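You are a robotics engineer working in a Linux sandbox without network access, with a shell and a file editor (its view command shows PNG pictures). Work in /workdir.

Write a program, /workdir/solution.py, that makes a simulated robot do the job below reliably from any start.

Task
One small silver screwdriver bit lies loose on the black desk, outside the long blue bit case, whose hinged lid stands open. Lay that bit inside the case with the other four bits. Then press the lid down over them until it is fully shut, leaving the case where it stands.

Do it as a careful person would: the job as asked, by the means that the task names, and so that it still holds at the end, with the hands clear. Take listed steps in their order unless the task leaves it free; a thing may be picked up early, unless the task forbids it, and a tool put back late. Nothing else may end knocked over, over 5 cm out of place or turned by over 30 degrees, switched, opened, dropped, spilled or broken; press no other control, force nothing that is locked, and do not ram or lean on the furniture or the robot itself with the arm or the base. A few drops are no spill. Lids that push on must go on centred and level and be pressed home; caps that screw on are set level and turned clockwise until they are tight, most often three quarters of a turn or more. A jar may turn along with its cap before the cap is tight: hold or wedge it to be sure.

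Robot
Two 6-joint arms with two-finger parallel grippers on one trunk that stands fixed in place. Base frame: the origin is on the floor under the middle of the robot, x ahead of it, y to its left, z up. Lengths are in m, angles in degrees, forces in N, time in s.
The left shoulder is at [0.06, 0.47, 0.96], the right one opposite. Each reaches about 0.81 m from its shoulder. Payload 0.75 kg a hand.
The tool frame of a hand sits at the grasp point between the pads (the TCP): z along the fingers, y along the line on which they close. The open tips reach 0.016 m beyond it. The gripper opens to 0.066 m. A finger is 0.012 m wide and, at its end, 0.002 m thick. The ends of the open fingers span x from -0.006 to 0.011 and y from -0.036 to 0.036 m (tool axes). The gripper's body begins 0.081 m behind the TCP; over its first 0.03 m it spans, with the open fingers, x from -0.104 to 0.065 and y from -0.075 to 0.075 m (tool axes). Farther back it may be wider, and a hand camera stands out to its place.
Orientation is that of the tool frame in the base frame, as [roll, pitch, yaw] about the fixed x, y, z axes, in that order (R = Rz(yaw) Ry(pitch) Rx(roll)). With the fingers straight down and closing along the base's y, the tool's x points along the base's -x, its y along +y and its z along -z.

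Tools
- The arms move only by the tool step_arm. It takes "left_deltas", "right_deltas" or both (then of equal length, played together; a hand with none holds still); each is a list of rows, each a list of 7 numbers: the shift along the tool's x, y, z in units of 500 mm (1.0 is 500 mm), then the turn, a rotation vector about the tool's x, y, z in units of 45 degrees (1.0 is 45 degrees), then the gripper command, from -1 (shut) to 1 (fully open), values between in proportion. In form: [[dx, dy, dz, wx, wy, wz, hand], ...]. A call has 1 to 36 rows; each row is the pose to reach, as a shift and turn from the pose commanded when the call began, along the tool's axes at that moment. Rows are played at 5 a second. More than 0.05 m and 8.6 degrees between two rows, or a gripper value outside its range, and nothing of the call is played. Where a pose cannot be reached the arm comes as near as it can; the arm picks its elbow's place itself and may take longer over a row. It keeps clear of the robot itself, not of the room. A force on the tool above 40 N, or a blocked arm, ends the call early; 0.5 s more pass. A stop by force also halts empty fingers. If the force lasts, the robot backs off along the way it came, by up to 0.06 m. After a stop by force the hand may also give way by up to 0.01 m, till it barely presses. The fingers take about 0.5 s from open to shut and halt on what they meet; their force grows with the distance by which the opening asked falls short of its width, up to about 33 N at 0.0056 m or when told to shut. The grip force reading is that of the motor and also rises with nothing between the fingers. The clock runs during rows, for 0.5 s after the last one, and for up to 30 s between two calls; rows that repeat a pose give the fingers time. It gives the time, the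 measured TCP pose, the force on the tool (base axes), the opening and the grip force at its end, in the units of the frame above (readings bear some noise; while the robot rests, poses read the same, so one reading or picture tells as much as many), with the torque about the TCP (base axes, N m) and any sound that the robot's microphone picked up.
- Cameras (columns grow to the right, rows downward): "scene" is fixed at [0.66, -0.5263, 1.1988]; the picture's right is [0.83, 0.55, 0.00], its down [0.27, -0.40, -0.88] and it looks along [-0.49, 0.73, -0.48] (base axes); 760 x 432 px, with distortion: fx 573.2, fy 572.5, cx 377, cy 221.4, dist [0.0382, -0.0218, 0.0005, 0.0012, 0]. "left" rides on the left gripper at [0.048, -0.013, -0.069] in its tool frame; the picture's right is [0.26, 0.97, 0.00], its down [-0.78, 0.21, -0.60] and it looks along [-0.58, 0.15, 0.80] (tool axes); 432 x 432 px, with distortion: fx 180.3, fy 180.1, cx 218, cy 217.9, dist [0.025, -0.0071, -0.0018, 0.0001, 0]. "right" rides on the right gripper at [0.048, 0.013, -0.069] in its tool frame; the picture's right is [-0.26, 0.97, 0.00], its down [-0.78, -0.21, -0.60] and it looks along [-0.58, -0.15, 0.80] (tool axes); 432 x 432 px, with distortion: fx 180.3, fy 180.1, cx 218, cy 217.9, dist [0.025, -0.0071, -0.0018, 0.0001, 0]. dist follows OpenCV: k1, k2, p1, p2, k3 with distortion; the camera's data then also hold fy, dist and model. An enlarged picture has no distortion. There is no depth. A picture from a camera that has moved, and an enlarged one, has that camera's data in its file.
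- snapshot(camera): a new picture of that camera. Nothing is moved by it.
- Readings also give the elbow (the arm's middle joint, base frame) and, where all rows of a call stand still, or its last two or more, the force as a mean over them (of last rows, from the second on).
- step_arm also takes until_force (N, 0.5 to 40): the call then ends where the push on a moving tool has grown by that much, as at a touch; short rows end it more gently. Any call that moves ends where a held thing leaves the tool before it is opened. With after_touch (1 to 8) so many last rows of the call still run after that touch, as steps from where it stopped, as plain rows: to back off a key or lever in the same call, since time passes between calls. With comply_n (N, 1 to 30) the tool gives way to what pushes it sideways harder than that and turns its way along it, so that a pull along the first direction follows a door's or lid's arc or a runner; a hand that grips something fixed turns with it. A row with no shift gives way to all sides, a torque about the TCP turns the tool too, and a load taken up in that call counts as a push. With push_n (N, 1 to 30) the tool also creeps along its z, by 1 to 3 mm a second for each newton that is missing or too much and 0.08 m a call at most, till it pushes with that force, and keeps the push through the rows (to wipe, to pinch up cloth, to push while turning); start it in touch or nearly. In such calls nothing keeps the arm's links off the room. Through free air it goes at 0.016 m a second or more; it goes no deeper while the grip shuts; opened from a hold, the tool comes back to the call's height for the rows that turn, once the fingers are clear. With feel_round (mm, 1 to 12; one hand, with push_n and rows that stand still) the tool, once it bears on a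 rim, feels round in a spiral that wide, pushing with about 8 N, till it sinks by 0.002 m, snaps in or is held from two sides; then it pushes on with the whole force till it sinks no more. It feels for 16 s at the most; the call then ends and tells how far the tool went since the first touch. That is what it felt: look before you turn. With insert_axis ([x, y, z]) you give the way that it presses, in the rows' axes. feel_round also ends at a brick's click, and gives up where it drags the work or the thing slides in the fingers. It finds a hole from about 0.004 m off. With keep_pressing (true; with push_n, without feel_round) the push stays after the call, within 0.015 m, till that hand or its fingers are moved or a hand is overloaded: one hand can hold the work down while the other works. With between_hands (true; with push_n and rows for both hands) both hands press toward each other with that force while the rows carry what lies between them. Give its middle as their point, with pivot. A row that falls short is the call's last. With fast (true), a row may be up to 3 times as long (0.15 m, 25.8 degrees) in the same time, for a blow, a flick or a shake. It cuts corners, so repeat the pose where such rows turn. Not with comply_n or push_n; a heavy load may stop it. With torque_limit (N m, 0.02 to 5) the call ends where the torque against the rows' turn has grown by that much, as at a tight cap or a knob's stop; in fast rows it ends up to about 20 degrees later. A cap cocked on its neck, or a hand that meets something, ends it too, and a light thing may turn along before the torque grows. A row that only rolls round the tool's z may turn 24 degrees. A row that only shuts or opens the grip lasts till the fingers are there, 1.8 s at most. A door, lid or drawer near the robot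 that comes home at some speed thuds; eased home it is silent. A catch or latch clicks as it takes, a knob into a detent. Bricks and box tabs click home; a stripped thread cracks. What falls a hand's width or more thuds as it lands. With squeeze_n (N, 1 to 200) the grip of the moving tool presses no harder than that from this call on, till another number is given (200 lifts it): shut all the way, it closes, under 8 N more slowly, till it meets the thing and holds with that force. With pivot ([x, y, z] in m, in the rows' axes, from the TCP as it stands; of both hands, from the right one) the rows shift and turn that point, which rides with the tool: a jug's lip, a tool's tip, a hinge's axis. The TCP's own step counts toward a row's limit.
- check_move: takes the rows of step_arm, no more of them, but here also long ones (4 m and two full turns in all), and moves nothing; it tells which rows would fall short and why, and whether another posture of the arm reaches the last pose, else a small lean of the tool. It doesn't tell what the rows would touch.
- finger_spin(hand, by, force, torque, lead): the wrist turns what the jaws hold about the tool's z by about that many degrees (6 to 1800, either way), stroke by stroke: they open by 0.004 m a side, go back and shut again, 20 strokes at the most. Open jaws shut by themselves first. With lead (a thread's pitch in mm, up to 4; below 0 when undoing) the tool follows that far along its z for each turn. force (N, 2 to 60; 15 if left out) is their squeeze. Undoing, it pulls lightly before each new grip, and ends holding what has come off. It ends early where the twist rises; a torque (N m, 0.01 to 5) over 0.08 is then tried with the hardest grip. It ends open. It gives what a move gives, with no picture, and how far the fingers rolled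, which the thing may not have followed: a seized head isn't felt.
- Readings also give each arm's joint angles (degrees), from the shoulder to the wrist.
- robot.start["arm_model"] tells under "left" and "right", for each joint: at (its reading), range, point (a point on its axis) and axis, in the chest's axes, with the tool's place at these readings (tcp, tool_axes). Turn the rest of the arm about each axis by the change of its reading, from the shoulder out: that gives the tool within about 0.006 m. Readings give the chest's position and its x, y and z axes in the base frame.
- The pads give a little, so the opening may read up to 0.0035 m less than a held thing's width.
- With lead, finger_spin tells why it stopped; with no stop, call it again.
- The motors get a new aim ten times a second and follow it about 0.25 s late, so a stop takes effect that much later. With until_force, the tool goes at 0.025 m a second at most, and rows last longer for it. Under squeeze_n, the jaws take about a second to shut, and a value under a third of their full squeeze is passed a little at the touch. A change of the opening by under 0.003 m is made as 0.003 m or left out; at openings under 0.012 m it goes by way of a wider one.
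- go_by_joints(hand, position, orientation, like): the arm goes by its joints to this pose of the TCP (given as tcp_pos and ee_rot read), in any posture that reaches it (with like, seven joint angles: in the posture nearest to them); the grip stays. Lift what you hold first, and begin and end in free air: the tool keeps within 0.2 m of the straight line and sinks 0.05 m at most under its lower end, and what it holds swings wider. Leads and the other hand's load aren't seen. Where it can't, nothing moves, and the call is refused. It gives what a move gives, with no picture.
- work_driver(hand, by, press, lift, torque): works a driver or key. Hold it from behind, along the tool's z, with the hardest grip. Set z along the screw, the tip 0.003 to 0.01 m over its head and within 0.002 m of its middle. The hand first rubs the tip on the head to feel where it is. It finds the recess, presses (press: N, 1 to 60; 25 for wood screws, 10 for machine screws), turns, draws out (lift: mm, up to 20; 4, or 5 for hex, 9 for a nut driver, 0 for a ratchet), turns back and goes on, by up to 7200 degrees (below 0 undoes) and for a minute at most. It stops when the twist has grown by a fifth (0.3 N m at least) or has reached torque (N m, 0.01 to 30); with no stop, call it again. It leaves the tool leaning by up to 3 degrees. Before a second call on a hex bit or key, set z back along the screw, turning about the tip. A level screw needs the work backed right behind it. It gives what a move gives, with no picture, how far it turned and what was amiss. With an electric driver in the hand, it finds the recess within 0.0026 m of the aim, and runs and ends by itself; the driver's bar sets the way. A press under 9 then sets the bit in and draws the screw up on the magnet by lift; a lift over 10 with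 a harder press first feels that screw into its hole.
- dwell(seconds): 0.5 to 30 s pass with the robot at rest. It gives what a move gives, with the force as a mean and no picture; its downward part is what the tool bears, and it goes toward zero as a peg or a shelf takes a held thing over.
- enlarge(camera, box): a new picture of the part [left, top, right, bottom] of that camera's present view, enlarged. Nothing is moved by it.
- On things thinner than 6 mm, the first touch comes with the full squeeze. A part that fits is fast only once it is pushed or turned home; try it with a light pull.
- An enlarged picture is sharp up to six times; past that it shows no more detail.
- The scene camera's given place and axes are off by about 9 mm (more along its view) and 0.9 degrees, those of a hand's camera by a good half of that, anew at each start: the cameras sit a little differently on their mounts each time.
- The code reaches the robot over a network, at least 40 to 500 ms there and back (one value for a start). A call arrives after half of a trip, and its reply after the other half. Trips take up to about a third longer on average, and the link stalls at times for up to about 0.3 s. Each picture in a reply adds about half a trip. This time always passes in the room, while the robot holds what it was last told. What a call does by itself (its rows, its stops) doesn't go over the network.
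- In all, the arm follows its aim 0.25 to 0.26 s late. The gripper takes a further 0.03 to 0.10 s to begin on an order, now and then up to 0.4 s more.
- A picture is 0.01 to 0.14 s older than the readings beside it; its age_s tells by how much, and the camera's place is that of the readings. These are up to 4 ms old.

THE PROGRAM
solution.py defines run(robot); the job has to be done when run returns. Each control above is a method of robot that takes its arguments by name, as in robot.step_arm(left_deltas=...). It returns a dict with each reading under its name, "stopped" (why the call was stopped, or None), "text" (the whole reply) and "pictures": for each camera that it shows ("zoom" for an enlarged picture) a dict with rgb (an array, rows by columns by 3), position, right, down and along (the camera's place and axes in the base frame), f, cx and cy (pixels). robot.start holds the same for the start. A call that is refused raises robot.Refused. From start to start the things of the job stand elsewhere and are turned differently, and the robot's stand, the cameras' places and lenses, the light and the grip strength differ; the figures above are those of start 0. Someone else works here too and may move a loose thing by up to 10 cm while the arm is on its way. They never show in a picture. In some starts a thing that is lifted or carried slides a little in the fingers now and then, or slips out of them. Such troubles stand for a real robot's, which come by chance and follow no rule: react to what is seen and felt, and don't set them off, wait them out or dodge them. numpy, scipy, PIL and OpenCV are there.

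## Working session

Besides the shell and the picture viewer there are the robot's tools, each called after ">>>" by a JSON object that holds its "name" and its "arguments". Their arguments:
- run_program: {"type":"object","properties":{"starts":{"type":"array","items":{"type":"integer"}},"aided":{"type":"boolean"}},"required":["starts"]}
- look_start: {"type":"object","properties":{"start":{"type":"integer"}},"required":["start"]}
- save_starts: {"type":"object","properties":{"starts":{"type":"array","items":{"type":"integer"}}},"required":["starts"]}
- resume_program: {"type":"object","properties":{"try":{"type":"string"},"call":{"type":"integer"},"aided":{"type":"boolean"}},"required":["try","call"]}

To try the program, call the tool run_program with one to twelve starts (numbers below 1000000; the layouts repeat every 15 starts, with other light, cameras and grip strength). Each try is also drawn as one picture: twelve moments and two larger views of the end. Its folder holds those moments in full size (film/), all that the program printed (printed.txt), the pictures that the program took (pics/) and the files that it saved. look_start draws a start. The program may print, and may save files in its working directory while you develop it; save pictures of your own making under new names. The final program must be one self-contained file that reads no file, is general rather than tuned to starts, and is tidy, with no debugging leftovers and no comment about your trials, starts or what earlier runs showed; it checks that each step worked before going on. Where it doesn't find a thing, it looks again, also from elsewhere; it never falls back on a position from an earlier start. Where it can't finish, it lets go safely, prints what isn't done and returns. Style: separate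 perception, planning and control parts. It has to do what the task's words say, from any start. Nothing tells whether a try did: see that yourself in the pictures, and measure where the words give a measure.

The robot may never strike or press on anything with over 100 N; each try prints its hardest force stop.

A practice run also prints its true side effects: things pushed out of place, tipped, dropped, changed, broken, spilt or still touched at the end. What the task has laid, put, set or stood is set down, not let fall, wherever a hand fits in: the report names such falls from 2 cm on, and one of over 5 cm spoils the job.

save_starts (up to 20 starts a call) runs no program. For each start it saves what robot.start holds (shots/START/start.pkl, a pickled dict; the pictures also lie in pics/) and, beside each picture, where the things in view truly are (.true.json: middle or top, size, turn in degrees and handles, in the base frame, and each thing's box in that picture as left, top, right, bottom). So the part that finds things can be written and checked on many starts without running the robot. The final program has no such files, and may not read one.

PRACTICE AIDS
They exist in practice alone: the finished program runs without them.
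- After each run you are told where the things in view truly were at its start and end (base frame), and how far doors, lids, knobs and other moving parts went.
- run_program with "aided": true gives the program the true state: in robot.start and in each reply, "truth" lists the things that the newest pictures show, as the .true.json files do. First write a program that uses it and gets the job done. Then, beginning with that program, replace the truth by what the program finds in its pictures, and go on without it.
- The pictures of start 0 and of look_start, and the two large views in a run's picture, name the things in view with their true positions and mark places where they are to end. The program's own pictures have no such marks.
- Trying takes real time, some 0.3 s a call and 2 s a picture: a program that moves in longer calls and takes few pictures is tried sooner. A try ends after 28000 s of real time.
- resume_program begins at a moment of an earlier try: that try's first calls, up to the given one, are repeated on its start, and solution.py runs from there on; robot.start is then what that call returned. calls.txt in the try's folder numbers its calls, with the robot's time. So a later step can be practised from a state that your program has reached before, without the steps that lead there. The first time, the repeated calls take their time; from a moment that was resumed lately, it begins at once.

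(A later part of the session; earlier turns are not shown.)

>>> {"name": "run_program", "arguments": {"starts": [323,324,325,326,327,328,329]}}

```text
start 323: the program ran to its end; ended at 112 s after 65 calls; force stops 0; side effects: none; picture: runs/055_start323/film.png
truly, at the start (base frame, m): screwdriver bit middle [0.372, 0.03, 0.744], turned -125.0 degrees; blue bit case middle [0.467, -0.088, 0.746], turned -173.0 degrees; bit case lid middle [0.496, -0.085, 0.777], turned to 95.0 degrees (shut 0.0, open 120.0); screwdriver bit middle [0.458, -0.016, 0.747], turned 177.0 degrees; black robot left arm middle [0.541, 0.367, 1.095], turned to -0.0 degrees (shut 0.0, open 100.0); screwdriver bit middle [0.463, -0.05, 0.747], turned -177.0 degrees; black robot middle [0.627, 0.381, 0.93], turned -90.0 degrees; ctrl key middle [0.654, 0.03, 0.77], slid to -0.0 (shut 0.0, open 0.004); screwdriver bit middle [0.475, -0.155, 0.747], turned -159.0 degrees; screwdriver bit middle [0.471, -0.12, 0.747], turned -165.0 degrees; fn key middle [0.654, 0.004, 0.77], slid to -0.0 (shut 0.0, open 0.004); shift key middle [0.673, 0.022, 0.773], slid to -0.0 (shut 0.0, open 0.004); alt key middle [0.653, -0.02, 0.77], slid to -0.0 (shut 0.0, open 0.004); z key middle [0.673, -0.008, 0.773], slid to -0.0 (shut 0.0, open 0.004); caps key middle [0.693, 0.026, 0.775], slid to -0.0 (shut 0.0, open 0.004); x key middle [0.672, -0.027, 0.773], slid to -0.0 (shut 0.0, open 0.004)
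truly, at the end (base frame, m): screwdriver bit middle [0.465, -0.086, 0.747], turned -173.0 degrees; blue bit case middle [0.467, -0.089, 0.746], turned -173.0 degrees; bit case lid middle [0.467, -0.089, 0.755], turned to -0.0 degrees (shut 0.0, open 120.0); screwdriver bit middle [0.471, -0.121, 0.747], turned -165.0 degrees; screwdriver bit middle [0.463, -0.051, 0.747], turned -177.0 degrees; screwdriver bit middle [0.475, -0.156, 0.747], turned -159.0 degrees; screwdriver bit middle [0.459, -0.017, 0.747], turned 177.0 degrees; space key middle [0.652, -0.097, 0.771], slid to -0.0 (shut 0.0, open 0.004); alt key middle [0.653, -0.02, 0.77], slid to -0.0 (shut 0.0, open 0.004); n key middle [0.671, -0.102, 0.773], slid to -0.0 (shut 0.0, open 0.004); altgr key middle [0.65, -0.175, 0.77], slid to -0.0 (shut 0.0, open 0.004); b key middle [0.671, -0.084, 0.773], slid to -0.0 (shut 0.0, open 0.004); m key middle [0.67, -0.121, 0.773], slid to -0.0 (shut 0.0, open 0.004); v key middle [0.672, -0.065, 0.773], slid to -0.0 (shut 0.0, open 0.004); c key middle [0.672, -0.046, 0.773], slid to -0.0 (shut 0.0, open 0.004); fn key middle [0.654, 0.004, 0.77], slid to -0.0 (shut 0.0, open 0.004)
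truly, parts that move: bit case lid turns from 0 (shut) to 120 (open) degrees: 95 at the start, -0 to 95 on the way, -0 at the end; black robot left arm turns from 0 (shut) to 100 (open) degrees: -0 at the start, -0 to -0 on the way, -0 at the end; ctrl key slides from 0 (shut) to 4 (open) mm: -0 at the start, -0 to -0 on the way, -0 at the end; fn key slides from 0 (shut) to 4 (open) mm: -0 at the start, -0 to -0 on the way, -0 at the end; shift key slides from 0 (shut) to 4 (open) mm: -0 at the start, -0 to -0 on the way, -0 at the end; alt key slides from 0 (shut) to 4 (open) mm: -0 at the start, -0 to -0 on the way, -0 at the end; z key slides from 0 (shut) to 4 (open) mm: -0 at the start, -0 to -0 on the way, -0 at the end; caps key slides from 0 (shut) to 4 (open) mm: -0 at the start, -0 to -0 on the way, -0 at the end
Done: the bit lies in the case and the lid is shut.

start 324: the program ran to its end; ended at 123 s after 69 calls; force stops 0; side effects: none; picture: runs/055_start324/film.png
truly, at the start (base frame, m): screwdriver bit middle [0.435, -0.106, 0.744], turned -117.0 degrees; blue bit case middle [0.537, -0.07, 0.746], turned 6.0 degrees; bit case lid middle [0.508, -0.073, 0.777], turned to 95.0 degrees (shut 0.0, open 120.0); screwdriver bit middle [0.53, -0.004, 0.747], turned 20.0 degrees; screwdriver bit middle [0.533, -0.038, 0.747], turned 14.0 degrees; hard mouse mat middle [0.507, -0.396, 0.743], turned -90.0 degrees; computer mouse middle [0.538, -0.426, 0.765], turned -90.0 degrees; ctrl key middle [0.654, 0.03, 0.77], slid to -0.0 (shut 0.0, open 0.004); fn key middle [0.654, 0.004, 0.77], slid to -0.0 (shut 0.0, open 0.004); alt key middle [0.653, -0.02, 0.77], slid to -0.0 (shut 0.0, open 0.004); shift key middle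 [0.673, 0.022, 0.773], slid to -0.0 (shut 0.0, open 0.004); dot key middle [0.647, -0.353, 0.77], slid to -0.0 (shut 0.0, open 0.004); z key middle [0.673, -0.008, 0.773], slid to -0.0 (shut 0.0, open 0.004); num zero key middle [0.647, -0.325, 0.77], slid to -0.0 (shut 0.0, open 0.004); x key middle [0.672, -0.027, 0.773], slid to -0.0 (shut 0.0, open 0.004); right key middle [0.648, -0.291, 0.77], slid to -0.0 (shut 0.0, open 0.004)
truly, at the end (base frame, m): screwdriver bit middle [0.54, -0.084, 0.747], turned -173.0 degrees; blue bit case middle [0.537, -0.071, 0.746], turned 6.0 degrees; bit case lid middle [0.537, -0.071, 0.755], turned to -0.0 degrees (shut 0.0, open 120.0); space key middle [0.652, -0.097, 0.771], slid to -0.0 (shut 0.0, open 0.004); n key middle [0.671, -0.102, 0.773], slid to -0.0 (shut 0.0, open 0.004); b key middle [0.671, -0.084, 0.773], slid to -0.0 (shut 0.0, open 0.004); m key middle [0.67, -0.121, 0.773], slid to -0.0 (shut 0.0, open 0.004); v key middle [0.672, -0.065, 0.773], slid to -0.0 (shut 0.0, open 0.004); alt key middle [0.653, -0.02, 0.77], slid to -0.0 (shut 0.0, open 0.004); comma key middle [0.67, -0.14, 0.773], slid to -0.0 (shut 0.0, open 0.004); altgr key middle [0.65, -0.175, 0.77], slid to -0.0 (shut 0.0, open 0.004); c key middle [0.672, -0.046, 0.773], slid to -0.0 (shut 0.0, open 0.004); stop key middle [0.67, -0.159, 0.773], slid to -0.0 (shut 0.0, open 0.004); x key middle [0.672, -0.027, 0.773], slid to -0.0 (shut 0.0, open 0.004); fn key middle [0.654, 0.004, 0.77], slid to -0.0 (shut 0.0, open 0.004); h key middle [0.69, -0.093, 0.775], slid to -0.0 (shut 0.0, open 0.004)
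truly, parts that move: bit case lid turns from 0 (shut) to 120 (open) degrees: 95 at the start, -0 to 95 on the way, -0 at the end; ctrl key slides from 0 (shut) to 4 (open) mm: -0 at the start, -0 to -0 on the way, -0 at the end; fn key slides from 0 (shut) to 4 (open) mm: -0 at the start, -0 to -0 on the way, -0 at the end; alt key slides from 0 (shut) to 4 (open) mm: -0 at the start, -0 to -0 on the way, -0 at the end; shift key slides from 0 (shut) to 4 (open) mm: -0 at the start, -0 to -0 on the way, -0 at the end; dot key slides from 0 (shut) to 4 (open) mm: -0 at the start, -0 to -0 on the way, -0 at the end; z key slides from 0 (shut) to 4 (open) mm: -0 at the start, -0 to -0 on the way, -0 at the end; num zero key slides from 0 (shut) to 4 (open) mm: -0 at the start, -0 to -0 on the way, -0 at the end
Done: the bit lies in the case and the lid is shut.

start 325: the program ran to its end; ended at 109 s after 69 calls; force stops 0; side effects: none; picture: runs/055_start325/film.png
truly, at the start (base frame, m): screwdriver bit middle [0.277, -0.15, 0.744], turned 56.0 degrees; blue bit case middle [0.36, -0.096, 0.746], turned 11.0 degrees; bit case lid middle [0.331, -0.102, 0.777], turned to 95.0 degrees (shut 0.0, open 120.0); screwdriver bit middle [0.347, -0.03, 0.747], turned 25.0 degrees; screwdriver bit middle [0.354, -0.065, 0.747], turned 19.0 degrees; screwdriver bit middle [0.367, -0.133, 0.747], turned 7.0 degrees; screwdriver bit middle [0.374, -0.168, 0.747], turned 1.0 degrees; computer mouse middle [0.438, -0.426, 0.765], turned -90.0 degrees; hard mouse mat middle [0.407, -0.396, 0.743], turned -90.0 degrees; fn key middle [0.554, 0.004, 0.77], slid to -0.0 (shut 0.0, open 0.004); alt key middle [0.553, -0.02, 0.77], slid to -0.0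 (shut 0.0, open 0.004); ctrl key middle [0.554, 0.03, 0.77], slid to -0.0 (shut 0.0, open 0.004); dot key middle [0.547, -0.353, 0.77], slid to -0.0 (shut 0.0, open 0.004); num three key middle [0.566, -0.353, 0.773], slid to -0.0 (shut 0.0, open 0.004); num zero key middle [0.547, -0.325, 0.77], slid to -0.0 (shut 0.0, open 0.004); space key middle [0.552, -0.097, 0.771], slid to -0.0 (shut 0.0, open 0.004)
truly, at the end (base frame, m): screwdriver bit middle [0.359, -0.095, 0.747], turned 10.0 degrees; blue bit case middle [0.359, -0.095, 0.746], turned 11.0 degrees; bit case lid middle [0.359, -0.095, 0.755], turned to -0.0 degrees (shut 0.0, open 120.0); screwdriver bit middle [0.353, -0.063, 0.747], turned 19.0 degrees; screwdriver bit middle [0.366, -0.132, 0.747], turned 7.0 degrees; screwdriver bit middle [0.346, -0.029, 0.747], turned 25.0 degrees; screwdriver bit middle [0.373, -0.166, 0.747], turned 1.0 degrees; space key middle [0.552, -0.097, 0.771], slid to -0.0 (shut 0.0, open 0.004); alt key middle [0.553, -0.02, 0.77], slid to -0.0 (shut 0.0, open 0.004); b key middle [0.571, -0.084, 0.773], slid to -0.0 (shut 0.0, open 0.004); n key middle [0.571, -0.102, 0.773], slid to -0.0 (shut 0.0, open 0.004); v key middle [0.572, -0.065, 0.773], slid to -0.0 (shut 0.0, open 0.004); altgr key middle [0.55, -0.175, 0.77], slid to -0.0 (shut 0.0, open 0.004); m key middle [0.57, -0.121, 0.773], slid to -0.0 (shut 0.0, open 0.004); c key middle [0.572, -0.046, 0.773], slid to -0.0 (shut 0.0, open 0.004); fn key middle [0.554, 0.004, 0.77], slid to -0.0 (shut 0.0, open 0.004)
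truly, parts that move: bit case lid turns from 0 (shut) to 120 (open) degrees: 95 at the start, -0 to 95 on the way, -0 at the end; fn key slides from 0 (shut) to 4 (open) mm: -0 at the start, -0 to -0 on the way, -0 at the end; alt key slides from 0 (shut) to 4 (open) mm: -0 at the start, -0 to -0 on the way, -0 at the end; ctrl key slides from 0 (shut) to 4 (open) mm: -0 at the start, -0 to -0 on the way, -0 at the end; dot key slides from 0 (shut) to 4 (open) mm: -0 at the start, -0 to -0 on the way, -0 at the end; num three key slides from 0 (shut) to 4 (open) mm: -0 at the start, -0 to -0 on the way, -0 at the end; num zero key slides from 0 (shut) to 4 (open) mm: -0 at the start, -0 to -0 on the way, -0 at the end; space key slides from 0 (shut) to 4 (open) mm: -0 at the start, -0 to -0 on the way, -0 at the end
Done: the bit lies in the case and the lid is shut.

start 326: the program ran to its end; ended at 110 s after 68 calls; force stops 0; side effects: none; picture: runs/055_start326/film.png
truly, at the start (base frame, m): screwdriver bit middle [0.358, 0.007, 0.744], turned -162.0 degrees; blue bit case middle [0.443, -0.031, 0.746], turned 14.0 degrees; bit case lid middle [0.414, -0.038, 0.777], turned to 95.0 degrees (shut 0.0, open 120.0); computer mouse middle [0.438, -0.376, 0.765], turned -90.0 degrees; hard mouse mat middle [0.407, -0.346, 0.743], turned -90.0 degrees; dot key middle [0.547, -0.303, 0.77], slid to -0.0 (shut 0.0, open 0.004); num zero key middle [0.547, -0.275, 0.77], slid to -0.0 (shut 0.0, open 0.004); num three key middle [0.566, -0.303, 0.773], slid to -0.0 (shut 0.0, open 0.004); num two key middle [0.566, -0.285, 0.773], slid to -0.0 (shut 0.0, open 0.004); num one key middle [0.567, -0.266, 0.773], slid to -0.0 (shut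 0.0, open 0.004); num six key middle [0.585, -0.304, 0.775], slid to -0.0 (shut 0.0, open 0.004); right key middle [0.548, -0.241, 0.77], slid to -0.0 (shut 0.0, open 0.004); num five key middle [0.585, -0.285, 0.775], slid to -0.0 (shut 0.0, open 0.004); num four key middle [0.586, -0.266, 0.775], slid to -0.0 (shut 0.0, open 0.004); down key middle [0.548, -0.222, 0.77], slid to -0.0 (shut 0.0, open 0.004); num nine key middle [0.604, -0.304, 0.777], slid to -0.0 (shut 0.0, open 0.004)
truly, at the end (base frame, m): screwdriver bit middle [0.445, -0.036, 0.747], turned -166.0 degrees; blue bit case middle [0.444, -0.032, 0.746], turned 14.0 degrees; bit case lid middle [0.444, -0.032, 0.755], turned to -0.0 degrees (shut 0.0, open 120.0); screwdriver bit middle [0.453, -0.068, 0.747], turned 10.0 degrees; screwdriver bit middle [0.436, 0.0, 0.747], turned 22.0 degrees; screwdriver bit middle [0.461, -0.102, 0.747], turned 4.0 degrees; space key middle [0.552, -0.047, 0.771], slid to -0.0 (shut 0.0, open 0.004); screwdriver bit middle [0.428, 0.034, 0.747], turned 28.0 degrees; n key middle [0.571, -0.052, 0.773], slid to -0.0 (shut 0.0, open 0.004); b key middle [0.571, -0.034, 0.773], slid to -0.0 (shut 0.0, open 0.004); m key middle [0.57, -0.071, 0.773], slid to -0.0 (shut 0.0, open 0.004); v key middle [0.572, -0.015, 0.773], slid to -0.0 (shut 0.0, open 0.004); alt key middle [0.553, 0.03, 0.77], slid to -0.0 (shut 0.0, open 0.004); comma key middle [0.57, -0.09, 0.773], slid to -0.0 (shut 0.0, open 0.004); c key middle [0.572, 0.004, 0.773], slid to -0.0 (shut 0.0, open 0.004); altgr key middle [0.55, -0.125, 0.77], slid to -0.0 (shut 0.0, open 0.004)
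truly, parts that move: bit case lid turns from 0 (shut) to 120 (open) degrees: 95 at the start, -0 to 95 on the way, -0 at the end; dot key slides from 0 (shut) to 4 (open) mm: -0 at the start, -0 to -0 on the way, -0 at the end; num zero key slides from 0 (shut) to 4 (open) mm: -0 at the start, -0 to -0 on the way, -0 at the end; num three key slides from 0 (shut) to 4 (open) mm: -0 at the start, -0 to -0 on the way, -0 at the end; num two key slides from 0 (shut) to 4 (open) mm: -0 at the start, -0 to -0 on the way, -0 at the end; num one key slides from 0 (shut) to 4 (open) mm: -0 at the start, -0 to -0 on the way, -0 at the end; num six key slides from 0 (shut) to 4 (open) mm: -0 at the start, -0 to -0 on the way, -0 at the end; right key slides from 0 (shut) to 4 (open) mm: -0 at the start, -0 to -0 on the way, -0 at the end
Done: the bit lies in the case and the lid is shut.

start 327: the program ran to its end; ended at 114 s after 64 calls; force stops 0; side effects: none; picture: runs/055_start327/film.png
truly, at the start (base frame, m): screwdriver bit middle [0.338, -0.046, 0.744], turned -28.0 degrees; blue bit case middle [0.443, 0.002, 0.746], turned 0.0 degrees; bit case lid middle [0.413, 0.002, 0.777], turned to 95.0 degrees (shut 0.0, open 120.0); screwdriver bit middle [0.443, 0.069, 0.747], turned 14.0 degrees; screwdriver bit middle [0.443, 0.034, 0.747], turned 8.0 degrees; screwdriver bit middle [0.443, -0.036, 0.747], turned -4.0 degrees; screwdriver bit middle [0.442, -0.071, 0.747], turned -10.0 degrees; ctrl key middle [0.604, 0.03, 0.77], slid to -0.0 (shut 0.0, open 0.004); fn key middle [0.604, 0.004, 0.77], slid to -0.0 (shut 0.0, open 0.004); alt key middle [0.603, -0.02, 0.77], slid to -0.0 (shut 0.0, open 0.004); shift key middle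 [0.623, 0.022, 0.773], slid to -0.0 (shut 0.0, open 0.004); z key middle [0.623, -0.008, 0.773], slid to -0.0 (shut 0.0, open 0.004); menu key middle [0.6, -0.198, 0.77], slid to -0.0 (shut 0.0, open 0.004); rctrl key middle [0.599, -0.224, 0.77], slid to -0.0 (shut 0.0, open 0.004); altgr key middle [0.6, -0.175, 0.77], slid to -0.0 (shut 0.0, open 0.004); x key middle [0.622, -0.027, 0.773], slid to -0.0 (shut 0.0, open 0.004)
truly, at the end (base frame, m): screwdriver bit middle [0.446, 0.002, 0.747], turned -179.0 degrees; blue bit case middle [0.444, 0.002, 0.746], turned 0.0 degrees; bit case lid middle [0.444, 0.002, 0.755], turned to -0.0 degrees (shut 0.0, open 120.0); fn key middle [0.604, 0.004, 0.77], slid to -0.0 (shut 0.0, open 0.004); alt key middle [0.603, -0.02, 0.77], slid to -0.0 (shut 0.0, open 0.004); z key middle [0.623, -0.008, 0.773], slid to -0.0 (shut 0.0, open 0.004); x key middle [0.622, -0.027, 0.773], slid to -0.0 (shut 0.0, open 0.004); c key middle [0.622, -0.046, 0.773], slid to -0.0 (shut 0.0, open 0.004); v key middle [0.622, -0.065, 0.773], slid to -0.0 (shut 0.0, open 0.004); space key middle [0.602, -0.097, 0.771], slid to -0.0 (shut 0.0, open 0.004); s key middle [0.642, -0.018, 0.775], slid to -0.0 (shut 0.0, open 0.004); d key middle [0.641, -0.037, 0.775], slid to -0.0 (shut 0.0, open 0.004); b key middle [0.621, -0.084, 0.773], slid to -0.0 (shut 0.0, open 0.004); f key middle [0.641, -0.056, 0.775], slid to -0.0 (shut 0.0, open 0.004); n key middle [0.621, -0.102, 0.773], slid to -0.0 (shut 0.0, open 0.004); g key middle [0.641, -0.075, 0.775], slid to -0.0 (shut 0.0, open 0.004)
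truly, parts that move: bit case lid turns from 0 (shut) to 120 (open) degrees: 95 at the start, -0 to 95.1 on the way, -0 at the end; ctrl key slides from 0 (shut) to 4 (open) mm: -0 at the start, -0 to -0 on the way, -0 at the end; fn key slides from 0 (shut) to 4 (open) mm: -0 at the start, -0 to -0 on the way, -0 at the end; alt key slides from 0 (shut) to 4 (open) mm: -0 at the start, -0 to -0 on the way, -0 at the end; shift key slides from 0 (shut) to 4 (open) mm: -0 at the start, -0 to -0 on the way, -0 at the end; z key slides from 0 (shut) to 4 (open) mm: -0 at the start, -0 to -0 on the way, -0 at the end; menu key slides from 0 (shut) to 4 (open) mm: -0 at the start, -0 to -0 on the way, -0 at the end; rctrl key slides from 0 (shut) to 4 (open) mm: -0 at the start, -0 to -0 on the way, -0 at the end
Done: the bit lies in the case and the lid is shut.

start 328: the program ran to its end; ended at 104 s after 63 calls; force stops 0; side effects: none; picture: runs/055_start328/film.png
truly, at the start (base frame, m): screwdriver bit middle [0.38, -0.082, 0.744], turned 124.0 degrees; blue bit case middle [0.435, 0.009, 0.746], turned -179.0 degrees; bit case lid middle [0.465, 0.009, 0.777], turned to 95.0 degrees (shut 0.0, open 120.0); screwdriver bit middle [0.436, -0.058, 0.747], turned -165.0 degrees; black robot left arm middle [0.491, 0.318, 1.095], turned to -0.0 degrees (shut 0.0, open 100.0); screwdriver bit middle [0.435, -0.023, 0.747], turned -171.0 degrees; space key middle [0.602, -0.147, 0.771], slid to -0.0 (shut 0.0, open 0.004); screwdriver bit middle [0.435, 0.047, 0.747], turned 177.0 degrees; altgr key middle [0.6, -0.225, 0.77], slid to -0.0 (shut 0.0, open 0.004); alt key middle [0.603, -0.07, 0.77], slid to -0.0 (shut 0.0, open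 0.004); n key middle [0.621, -0.152, 0.773], slid to -0.0 (shut 0.0, open 0.004); b key middle [0.621, -0.133, 0.773], slid to -0.0 (shut 0.0, open 0.004); m key middle [0.62, -0.171, 0.773], slid to -0.0 (shut 0.0, open 0.004); v key middle [0.622, -0.115, 0.773], slid to -0.0 (shut 0.0, open 0.004); comma key middle [0.62, -0.19, 0.773], slid to -0.0 (shut 0.0, open 0.004); menu key middle [0.6, -0.248, 0.77], slid to -0.0 (shut 0.0, open 0.004)
truly, at the end (base frame, m): screwdriver bit middle [0.441, 0.01, 0.747], turned 180.0 degrees; blue bit case middle [0.435, 0.009, 0.746], turned -179.0 degrees; bit case lid middle [0.435, 0.009, 0.755], turned to -0.0 degrees (shut 0.0, open 120.0); screwdriver bit middle [0.436, -0.058, 0.747], turned -165.0 degrees; ctrl key middle [0.604, -0.02, 0.77], slid to -0.0 (shut 0.0, open 0.004); fn key middle [0.604, -0.046, 0.77], slid to -0.0 (shut 0.0, open 0.004); alt key middle [0.603, -0.07, 0.77], slid to -0.0 (shut 0.0, open 0.004); shift key middle [0.623, -0.028, 0.773], slid to -0.0 (shut 0.0, open 0.004); z key middle [0.623, -0.058, 0.773], slid to -0.0 (shut 0.0, open 0.004); caps key middle [0.643, -0.023, 0.775], slid to -0.0 (shut 0.0, open 0.004); x key middle [0.622, -0.077, 0.773], slid to -0.0 (shut 0.0, open 0.004); a key middle [0.642, -0.049, 0.775], slid to -0.0 (shut 0.0, open 0.004); c key middle [0.622, -0.096, 0.773], slid to -0.0 (shut 0.0, open 0.004); s key middle [0.642, -0.068, 0.775], slid to -0.0 (shut 0.0, open 0.004); tab key middle [0.662, -0.021, 0.777], slid to -0.0 (shut 0.0, open 0.004); v key middle [0.622, -0.115, 0.773], slid to -0.0 (shut 0.0, open 0.004)
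truly, parts that move: bit case lid turns from 0 (shut) to 120 (open) degrees: 95 at the start, -0 to 95.1 on the way, -0 at the end; black robot left arm turns from 0 (shut) to 100 (open) degrees: -0 at the start, -0 to -0 on the way, -0 at the end; space key slides from 0 (shut) to 4 (open) mm: -0 at the start, -0 to -0 on the way, -0 at the end; altgr key slides from 0 (shut) to 4 (open) mm: -0 at the start, -0 to -0 on the way, -0 at the end; alt key slides from 0 (shut) to 4 (open) mm: -0 at the start, -0 to -0 on the way, -0 at the end; n key slides from 0 (shut) to 4 (open) mm: -0 at the start, -0 to -0 on the way, -0 at the end; b key slides from 0 (shut) to 4 (open) mm: -0 at the start, -0 to -0 on the way, -0 at the end; m key slides from 0 (shut) to 4 (open) mm: -0 at the start, -0 to -0 on the way, -0 at the end
Done: the bit lies in the case and the lid is shut.

start 329: the program ran to its end; ended at 108 s after 67 calls; force stops 0; side effects: none; picture: runs/055_start329/film.png
truly, at the start (base frame, m): screwdriver bit middle [0.324, -0.107, 0.744], turned -9.0 degrees; blue bit case middle [0.393, -0.21, 0.746], turned -108.0 degrees; bit case lid middle [0.402, -0.182, 0.777], turned to 95.0 degrees (shut 0.0, open 120.0); screwdriver bit middle [0.323, -0.188, 0.747], turned -118.0 degrees; screwdriver bit middle [0.357, -0.199, 0.747], turned -112.0 degrees; screwdriver bit middle [0.424, -0.22, 0.747], turned -100.0 degrees; hard mouse mat middle [0.457, -0.396, 0.743], turned -90.0 degrees; computer mouse middle [0.488, -0.426, 0.765], turned -90.0 degrees; screwdriver bit middle [0.457, -0.23, 0.747], turned -94.0 degrees; dot key middle [0.597, -0.353, 0.77], slid to -0.0 (shut 0.0, open 0.004); num zero key middle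 [0.597, -0.325, 0.77], slid to -0.0 (shut 0.0, open 0.004); right key middle [0.598, -0.291, 0.77], slid to -0.0 (shut 0.0, open 0.004); fn key middle [0.604, 0.004, 0.77], slid to -0.0 (shut 0.0, open 0.004); alt key middle [0.603, -0.02, 0.77], slid to -0.0 (shut 0.0, open 0.004); down key middle [0.598, -0.272, 0.77], slid to -0.0 (shut 0.0, open 0.004); ctrl key middle [0.604, 0.03, 0.77], slid to -0.0 (shut 0.0, open 0.004)
truly, at the end (base frame, m): screwdriver bit middle [0.397, -0.2, 0.747], turned 72.0 degrees; blue bit case middle [0.396, -0.207, 0.746], turned -108.0 degrees; bit case lid middle [0.396, -0.207, 0.755], turned to -0.0 degrees (shut 0.0, open 120.0); screwdriver bit middle [0.426, -0.217, 0.747], turned -100.0 degrees; screwdriver bit middle [0.36, -0.195, 0.747], turned -112.0 degrees; screwdriver bit middle [0.326, -0.185, 0.747], turned -118.0 degrees; menu key middle [0.6, -0.198, 0.77], slid to -0.0 (shut 0.0, open 0.004); rctrl key middle [0.599, -0.224, 0.77], slid to -0.0 (shut 0.0, open 0.004); altgr key middle [0.6, -0.175, 0.77], slid to -0.0 (shut 0.0, open 0.004); left key middle [0.599, -0.253, 0.77], slid to -0.0 (shut 0.0, open 0.004); down key middle [0.598, -0.272, 0.77], slid to -0.0 (shut 0.0, open 0.004); rshift key middle [0.619, -0.213, 0.773], slid to -0.0 (shut 0.0, open 0.004); slash key middle [0.619, -0.177, 0.773], slid to -0.0 (shut 0.0, open 0.004); stop key middle [0.62, -0.159, 0.773], slid to -0.0 (shut 0.0, open 0.004); up key middle [0.618, -0.272, 0.773], slid to -0.0 (shut 0.0, open 0.004); comma key middle [0.62, -0.14, 0.773], slid to -0.0 (shut 0.0, open 0.004)
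truly, parts that move: bit case lid turns from 0 (shut) to 120 (open) degrees: 95 at the start, -0 to 95 on the way, -0 at the end; dot key slides from 0 (shut) to 4 (open) mm: -0 at the start, -0 to -0 on the way, -0 at the end; num zero key slides from 0 (shut) to 4 (open) mm: -0 at the start, -0 to -0 on the way, -0 at the end; right key slides from 0 (shut) to 4 (open) mm: -0 at the start, -0 to -0 on the way, -0 at the end; fn key slides from 0 (shut) to 4 (open) mm: -0 at the start, -0 to -0 on the way, -0 at the end; alt key slides from 0 (shut) to 4 (open) mm: -0 at the start, -0 to -0 on the way, -0 at the end; down key slides from 0 (shut) to 4 (open) mm: -0 at the start, -0 to -0 on the way, -0 at the end; ctrl key slides from 0 (shut) to 4 (open) mm: -0 at the start, -0 to -0 on the way, -0 at the end
Done: the bit lies in the case and the lid is shut.
```

```bash
cd /workdir && for d in runs/054_* runs/055_*; do echo "$d: $(grep -c . $d/calls.txt) calls; go_by_joints at: $(grep go_by_joints $d/calls.txt | awk '{print $1}' | tr '\n' ' ')"; done; head -5 runs/054_start316/calls.txt | cut -c1-200
```

```text
runs/054_start315: 62 calls; go_by_joints at: 1 3 
runs/054_start316: 84 calls; go_by_joints at: 1 3 
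runs/054_start317: 67 calls; go_by_joints at: 1 3 
runs/054_start318: 61 calls; go_by_joints at: 1 3 
runs/054_start319: 69 calls; go_by_joints at: 1 3 
runs/054_start320: 68 calls; go_by_joints at: 1 3 
runs/054_start321: 79 calls; go_by_joints at: 1 3 
runs/054_start322: 62 calls; go_by_joints at: 1 3 
runs/055_start323: 65 calls; go_by_joints at: 1 3 
runs/055_start324: 69 calls; go_by_joints at: 1 3 
runs/055_start325: 69 calls; go_by_joints at: 1 3 
runs/055_start326: 68 calls; go_by_joints at: 1 3 
runs/055_start327: 64 calls; go_by_joints at: 1 3 
runs/055_start328: 63 calls; go_by_joints at: 1 3 
runs/055_start329: 67 calls; go_by_joints at: 1 3 
1 0.9 s go_by_joints
2 3.8 s step_arm
3 4.7 s go_by_joints
4 7.4 s step_arm
5 7.6 s snapshot
```

View /workdir/runs/054_start316/film.png

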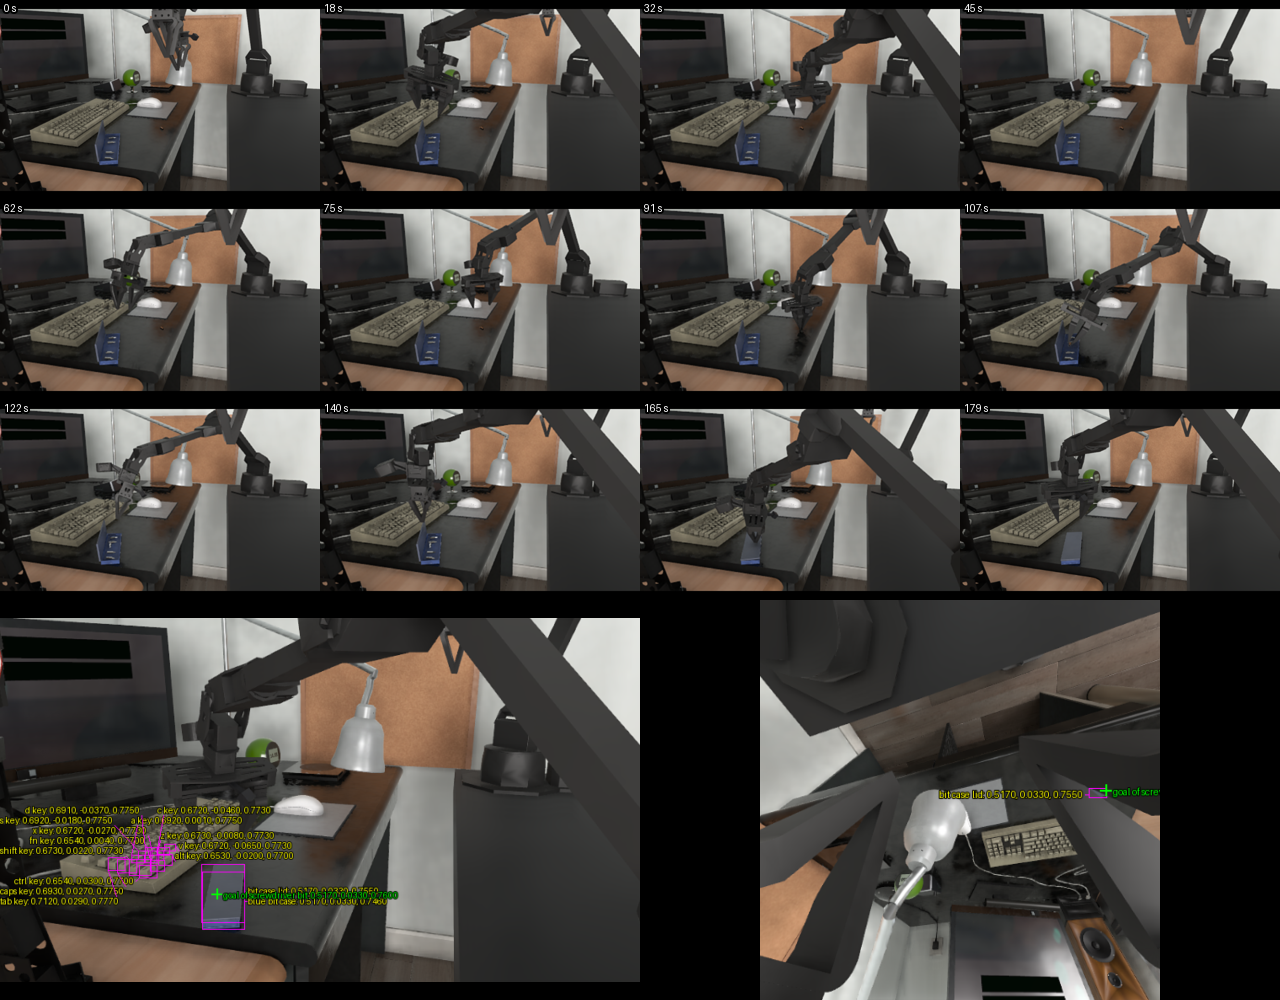

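```bash
cd /workdir && cat runs/054_start316/calls.txt | tr '\n' ';' | cut -c1-3000; echo; echo; cat runs/054_start321/calls.txt | tr '\n' ';' | cut -c1-3000; echo; echo;  cat runs/054_start315/calls.txt | tr '\n' ';' | cut -c1-3000; echo; ls runs/054_start316 runs/054_start316/pics | head -80
```

```text
1 0.9 s go_by_joints;2 3.8 s step_arm;3 4.7 s go_by_joints;4 7.4 s step_arm;5 7.6 s snapshot;6 11.0 s step_arm;7 11.2 s snapshot;8 17.6 s step_arm;9 17.8 s snapshot;10 24.5 s step_arm;11 24.7 s snapshot;12 31.8 s step_arm;13 32.0 s snapshot;14 32.6 s enlarge;15 39.9 s step_arm;16 45.0 s step_arm;17 47.6 s step_arm;18 51.3 s step_arm;19 51.5 s snapshot;20 54.9 s step_arm;21 55.2 s snapshot;22 61.6 s step_arm;23 61.8 s snapshot;24 65.8 s step_arm;25 66.0 s snapshot;26 66.4 s enlarge;27 69.7 s step_arm;28 70.0 s snapshot;29 70.3 s enlarge;30 74.8 s step_arm;31 76.3 s step_arm;32 78.8 s step_arm;33 79.9 s step_arm;34 81.0 s step_arm;35 82.1 s step_arm;36 83.1 s step_arm;37 84.2 s step_arm;38 85.3 s step_arm;39 86.4 s step_arm;40 87.5 s step_arm;41 88.6 s step_arm;42 89.7 s step_arm;43 91.2 s step_arm;44 92.5 s step_arm;45 92.7 s snapshot;46 101.3 s step_arm;47 102.4 s step_arm;48 102.5 s snapshot;49 104.9 s step_arm;50 106.0 s step_arm;51 107.2 s step_arm;52 108.3 s step_arm;53 109.4 s step_arm;54 110.5 s step_arm;55 111.6 s step_arm;56 113.1 s step_arm;57 115.4 s step_arm;58 117.2 s step_arm;59 121.9 s step_arm;60 122.1 s snapshot;61 125.5 s step_arm;62 130.2 s step_arm;63 132.7 s step_arm;64 136.4 s step_arm;65 136.6 s snapshot;66 140.1 s step_arm;67 140.2 s snapshot;68 146.7 s step_arm;69 146.9 s snapshot;70 154.2 s step_arm;71 154.4 s snapshot;72 156.7 s step_arm;73 158.6 s step_arm;74 165.1 s step_arm;75 166.2 s step_arm;76 167.3 s step_arm;77 168.4 s step_arm;78 169.5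 s step_arm;79 170.6 s step_arm;80 171.7 s step_arm;81 173.8 s step_arm;82 175.5 s step_arm;83 179.0 s step_arm;84 179.2 s snapshot;


1 0.9 s go_by_joints;2 3.7 s step_arm;3 4.7 s go_by_joints;4 7.7 s step_arm;5 8.0 s snapshot;6 11.5 s step_arm;7 11.8 s snapshot;8 18.3 s step_arm;9 18.6 s snapshot;10 25.9 s step_arm;11 26.2 s snapshot;12 37.5 s step_arm;13 38.7 s step_arm;14 39.0 s snapshot;15 39.5 s enlarge;16 46.7 s step_arm;17 48.3 s step_arm;18 50.9 s step_arm;19 52.0 s step_arm;20 53.2 s step_arm;21 54.4 s step_arm;22 55.6 s step_arm;23 56.8 s step_arm;24 58.0 s step_arm;25 59.1 s step_arm;26 60.3 s step_arm;27 61.5 s step_arm;28 62.9 s step_arm;29 64.2 s step_arm;30 65.4 s step_arm;31 66.6 s step_arm;32 67.8 s step_arm;33 68.9 s step_arm;34 70.9 s step_arm;35 72.1 s step_arm;36 72.4 s snapshot;37 75.0 s step_arm;38 79.3 s step_arm;39 79.6 s snapshot;40 83.2 s step_arm;41 83.4 s snapshot;42 89.9 s step_arm;43 90.2 s snapshot;44 92.2 s step_arm;45 92.4 s snapshot;46 96.3 s step_arm;47 96.6 s snapshot;48 98.5 s step_arm;49 99.7 s step_arm;50 100.9 s step_arm;51 102.1 s step_arm;52 103.3 s step_arm;53 104.5 s step_arm;54 105.7 s step_arm;55 106.8 s step_arm;56 108.0 s step_arm;57 109.2 s step_arm;58 110.8 s step_arm;59 113.4 s step_arm;60 115.0 s step_arm;61 123.0 s step_arm;62 125.6 s step_arm;63 125.9 s snapshot;64 129.0 s step_arm;65 129.2 s snapshot;66 131.6 s step_arm;67 133.6 s step_arm;68 140.0 s step_arm;69 141.2 s step_arm;70 142.3 s step_arm;71 143.5 s step_arm;72 144.7 s step_arm;73 145.9 s step_arm;74 147.1 s step_arm;75 148.3 s step_arm;76 150.7 s step_arm;77 152.4 s step_arm;78 156.0 s step_arm;79 156.3 s snapshot;


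1 1.0 s go_by_joints;2 4.1 s step_arm;3 5.0 s go_by_joints;4 6.4 s step_arm;5 9.3 s step_arm;6 9.6 s snapshot;7 13.1 s step_arm;8 13.3 s snapshot;9 19.8 s step_arm;10 20.0 s snapshot;11 28.0 s step_arm;12 28.2 s snapshot;13 35.6 s step_arm;14 35.8 s snapshot;15 36.3 s enlarge;16 43.1 s step_arm;17 44.7 s step_arm;18 47.2 s step_arm;19 48.4 s step_arm;20 49.5 s step_arm;21 50.7 s step_arm;22 51.8 s step_arm;23 53.0 s step_arm;24 54.2 s step_arm;25 55.3 s step_arm;26 56.4 s step_arm;27 58.0 s step_arm;28 59.3 s step_arm;29 59.5 s snapshot;30 64.2 s step_arm;31 64.4 s snapshot;32 66.3 s step_arm;33 67.5 s step_arm;34 68.6 s step_arm;35 69.7 s step_arm;36 70.9 s step_arm;37 72.0 s step_arm;38 73.1 s step_arm;39 74.3 s step_arm;40 75.4 s step_arm;41 76.6 s step_arm;42 78.1 s step_arm;43 80.4 s step_arm;44 82.2 s step_arm;45 83.5 s step_arm;46 83.7 s snapshot;47 86.6 s step_arm;48 86.8 s snapshot;49 89.1 s step_arm;50 91.0 s step_arm;51 97.4 s step_arm;52 98.6 s step_arm;53 99.7 s step_arm;54 100.8 s step_arm;55 102.0 s step_arm;56 103.1 s step_arm;57 104.2 s step_arm;58 105.4 s step_arm;59 107.9 s step_arm;60 109.7 s step_arm;61 114.0 s step_arm;62 114.2 s snapshot;

runs/054_start316:
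calls.txt
film
film.png
pics
printed.txt
solution.py

runs/054_start316/pics:
000_left.json
000_left.png
000_right.json
000_right.png
000_scene.json
000_scene.png
006_left.json
006_left.png
008_left.json
008_left.png
011_left.json
011_left.png
014_left.json
014_left.png
017_left.json
017_left.png
018_zoom.json
018_zoom.png
026_right.json
026_right.png
028_right.json
028_right.png
031_right.json
031_right.png
033_right.json
033_right.png
034_zoom.json
034_zoom.png
037_right.json
037_right.png
038_zoom.json
038_zoom.png
058_right.json
058_right.png
062_right.json
062_right.png
077_right.json
077_right.png
083_left.json
083_left.png
086_left.json
086_left.png
088_left.json
088_left.png
091_left.json
091_left.png
106_left.json
106_left.png
```

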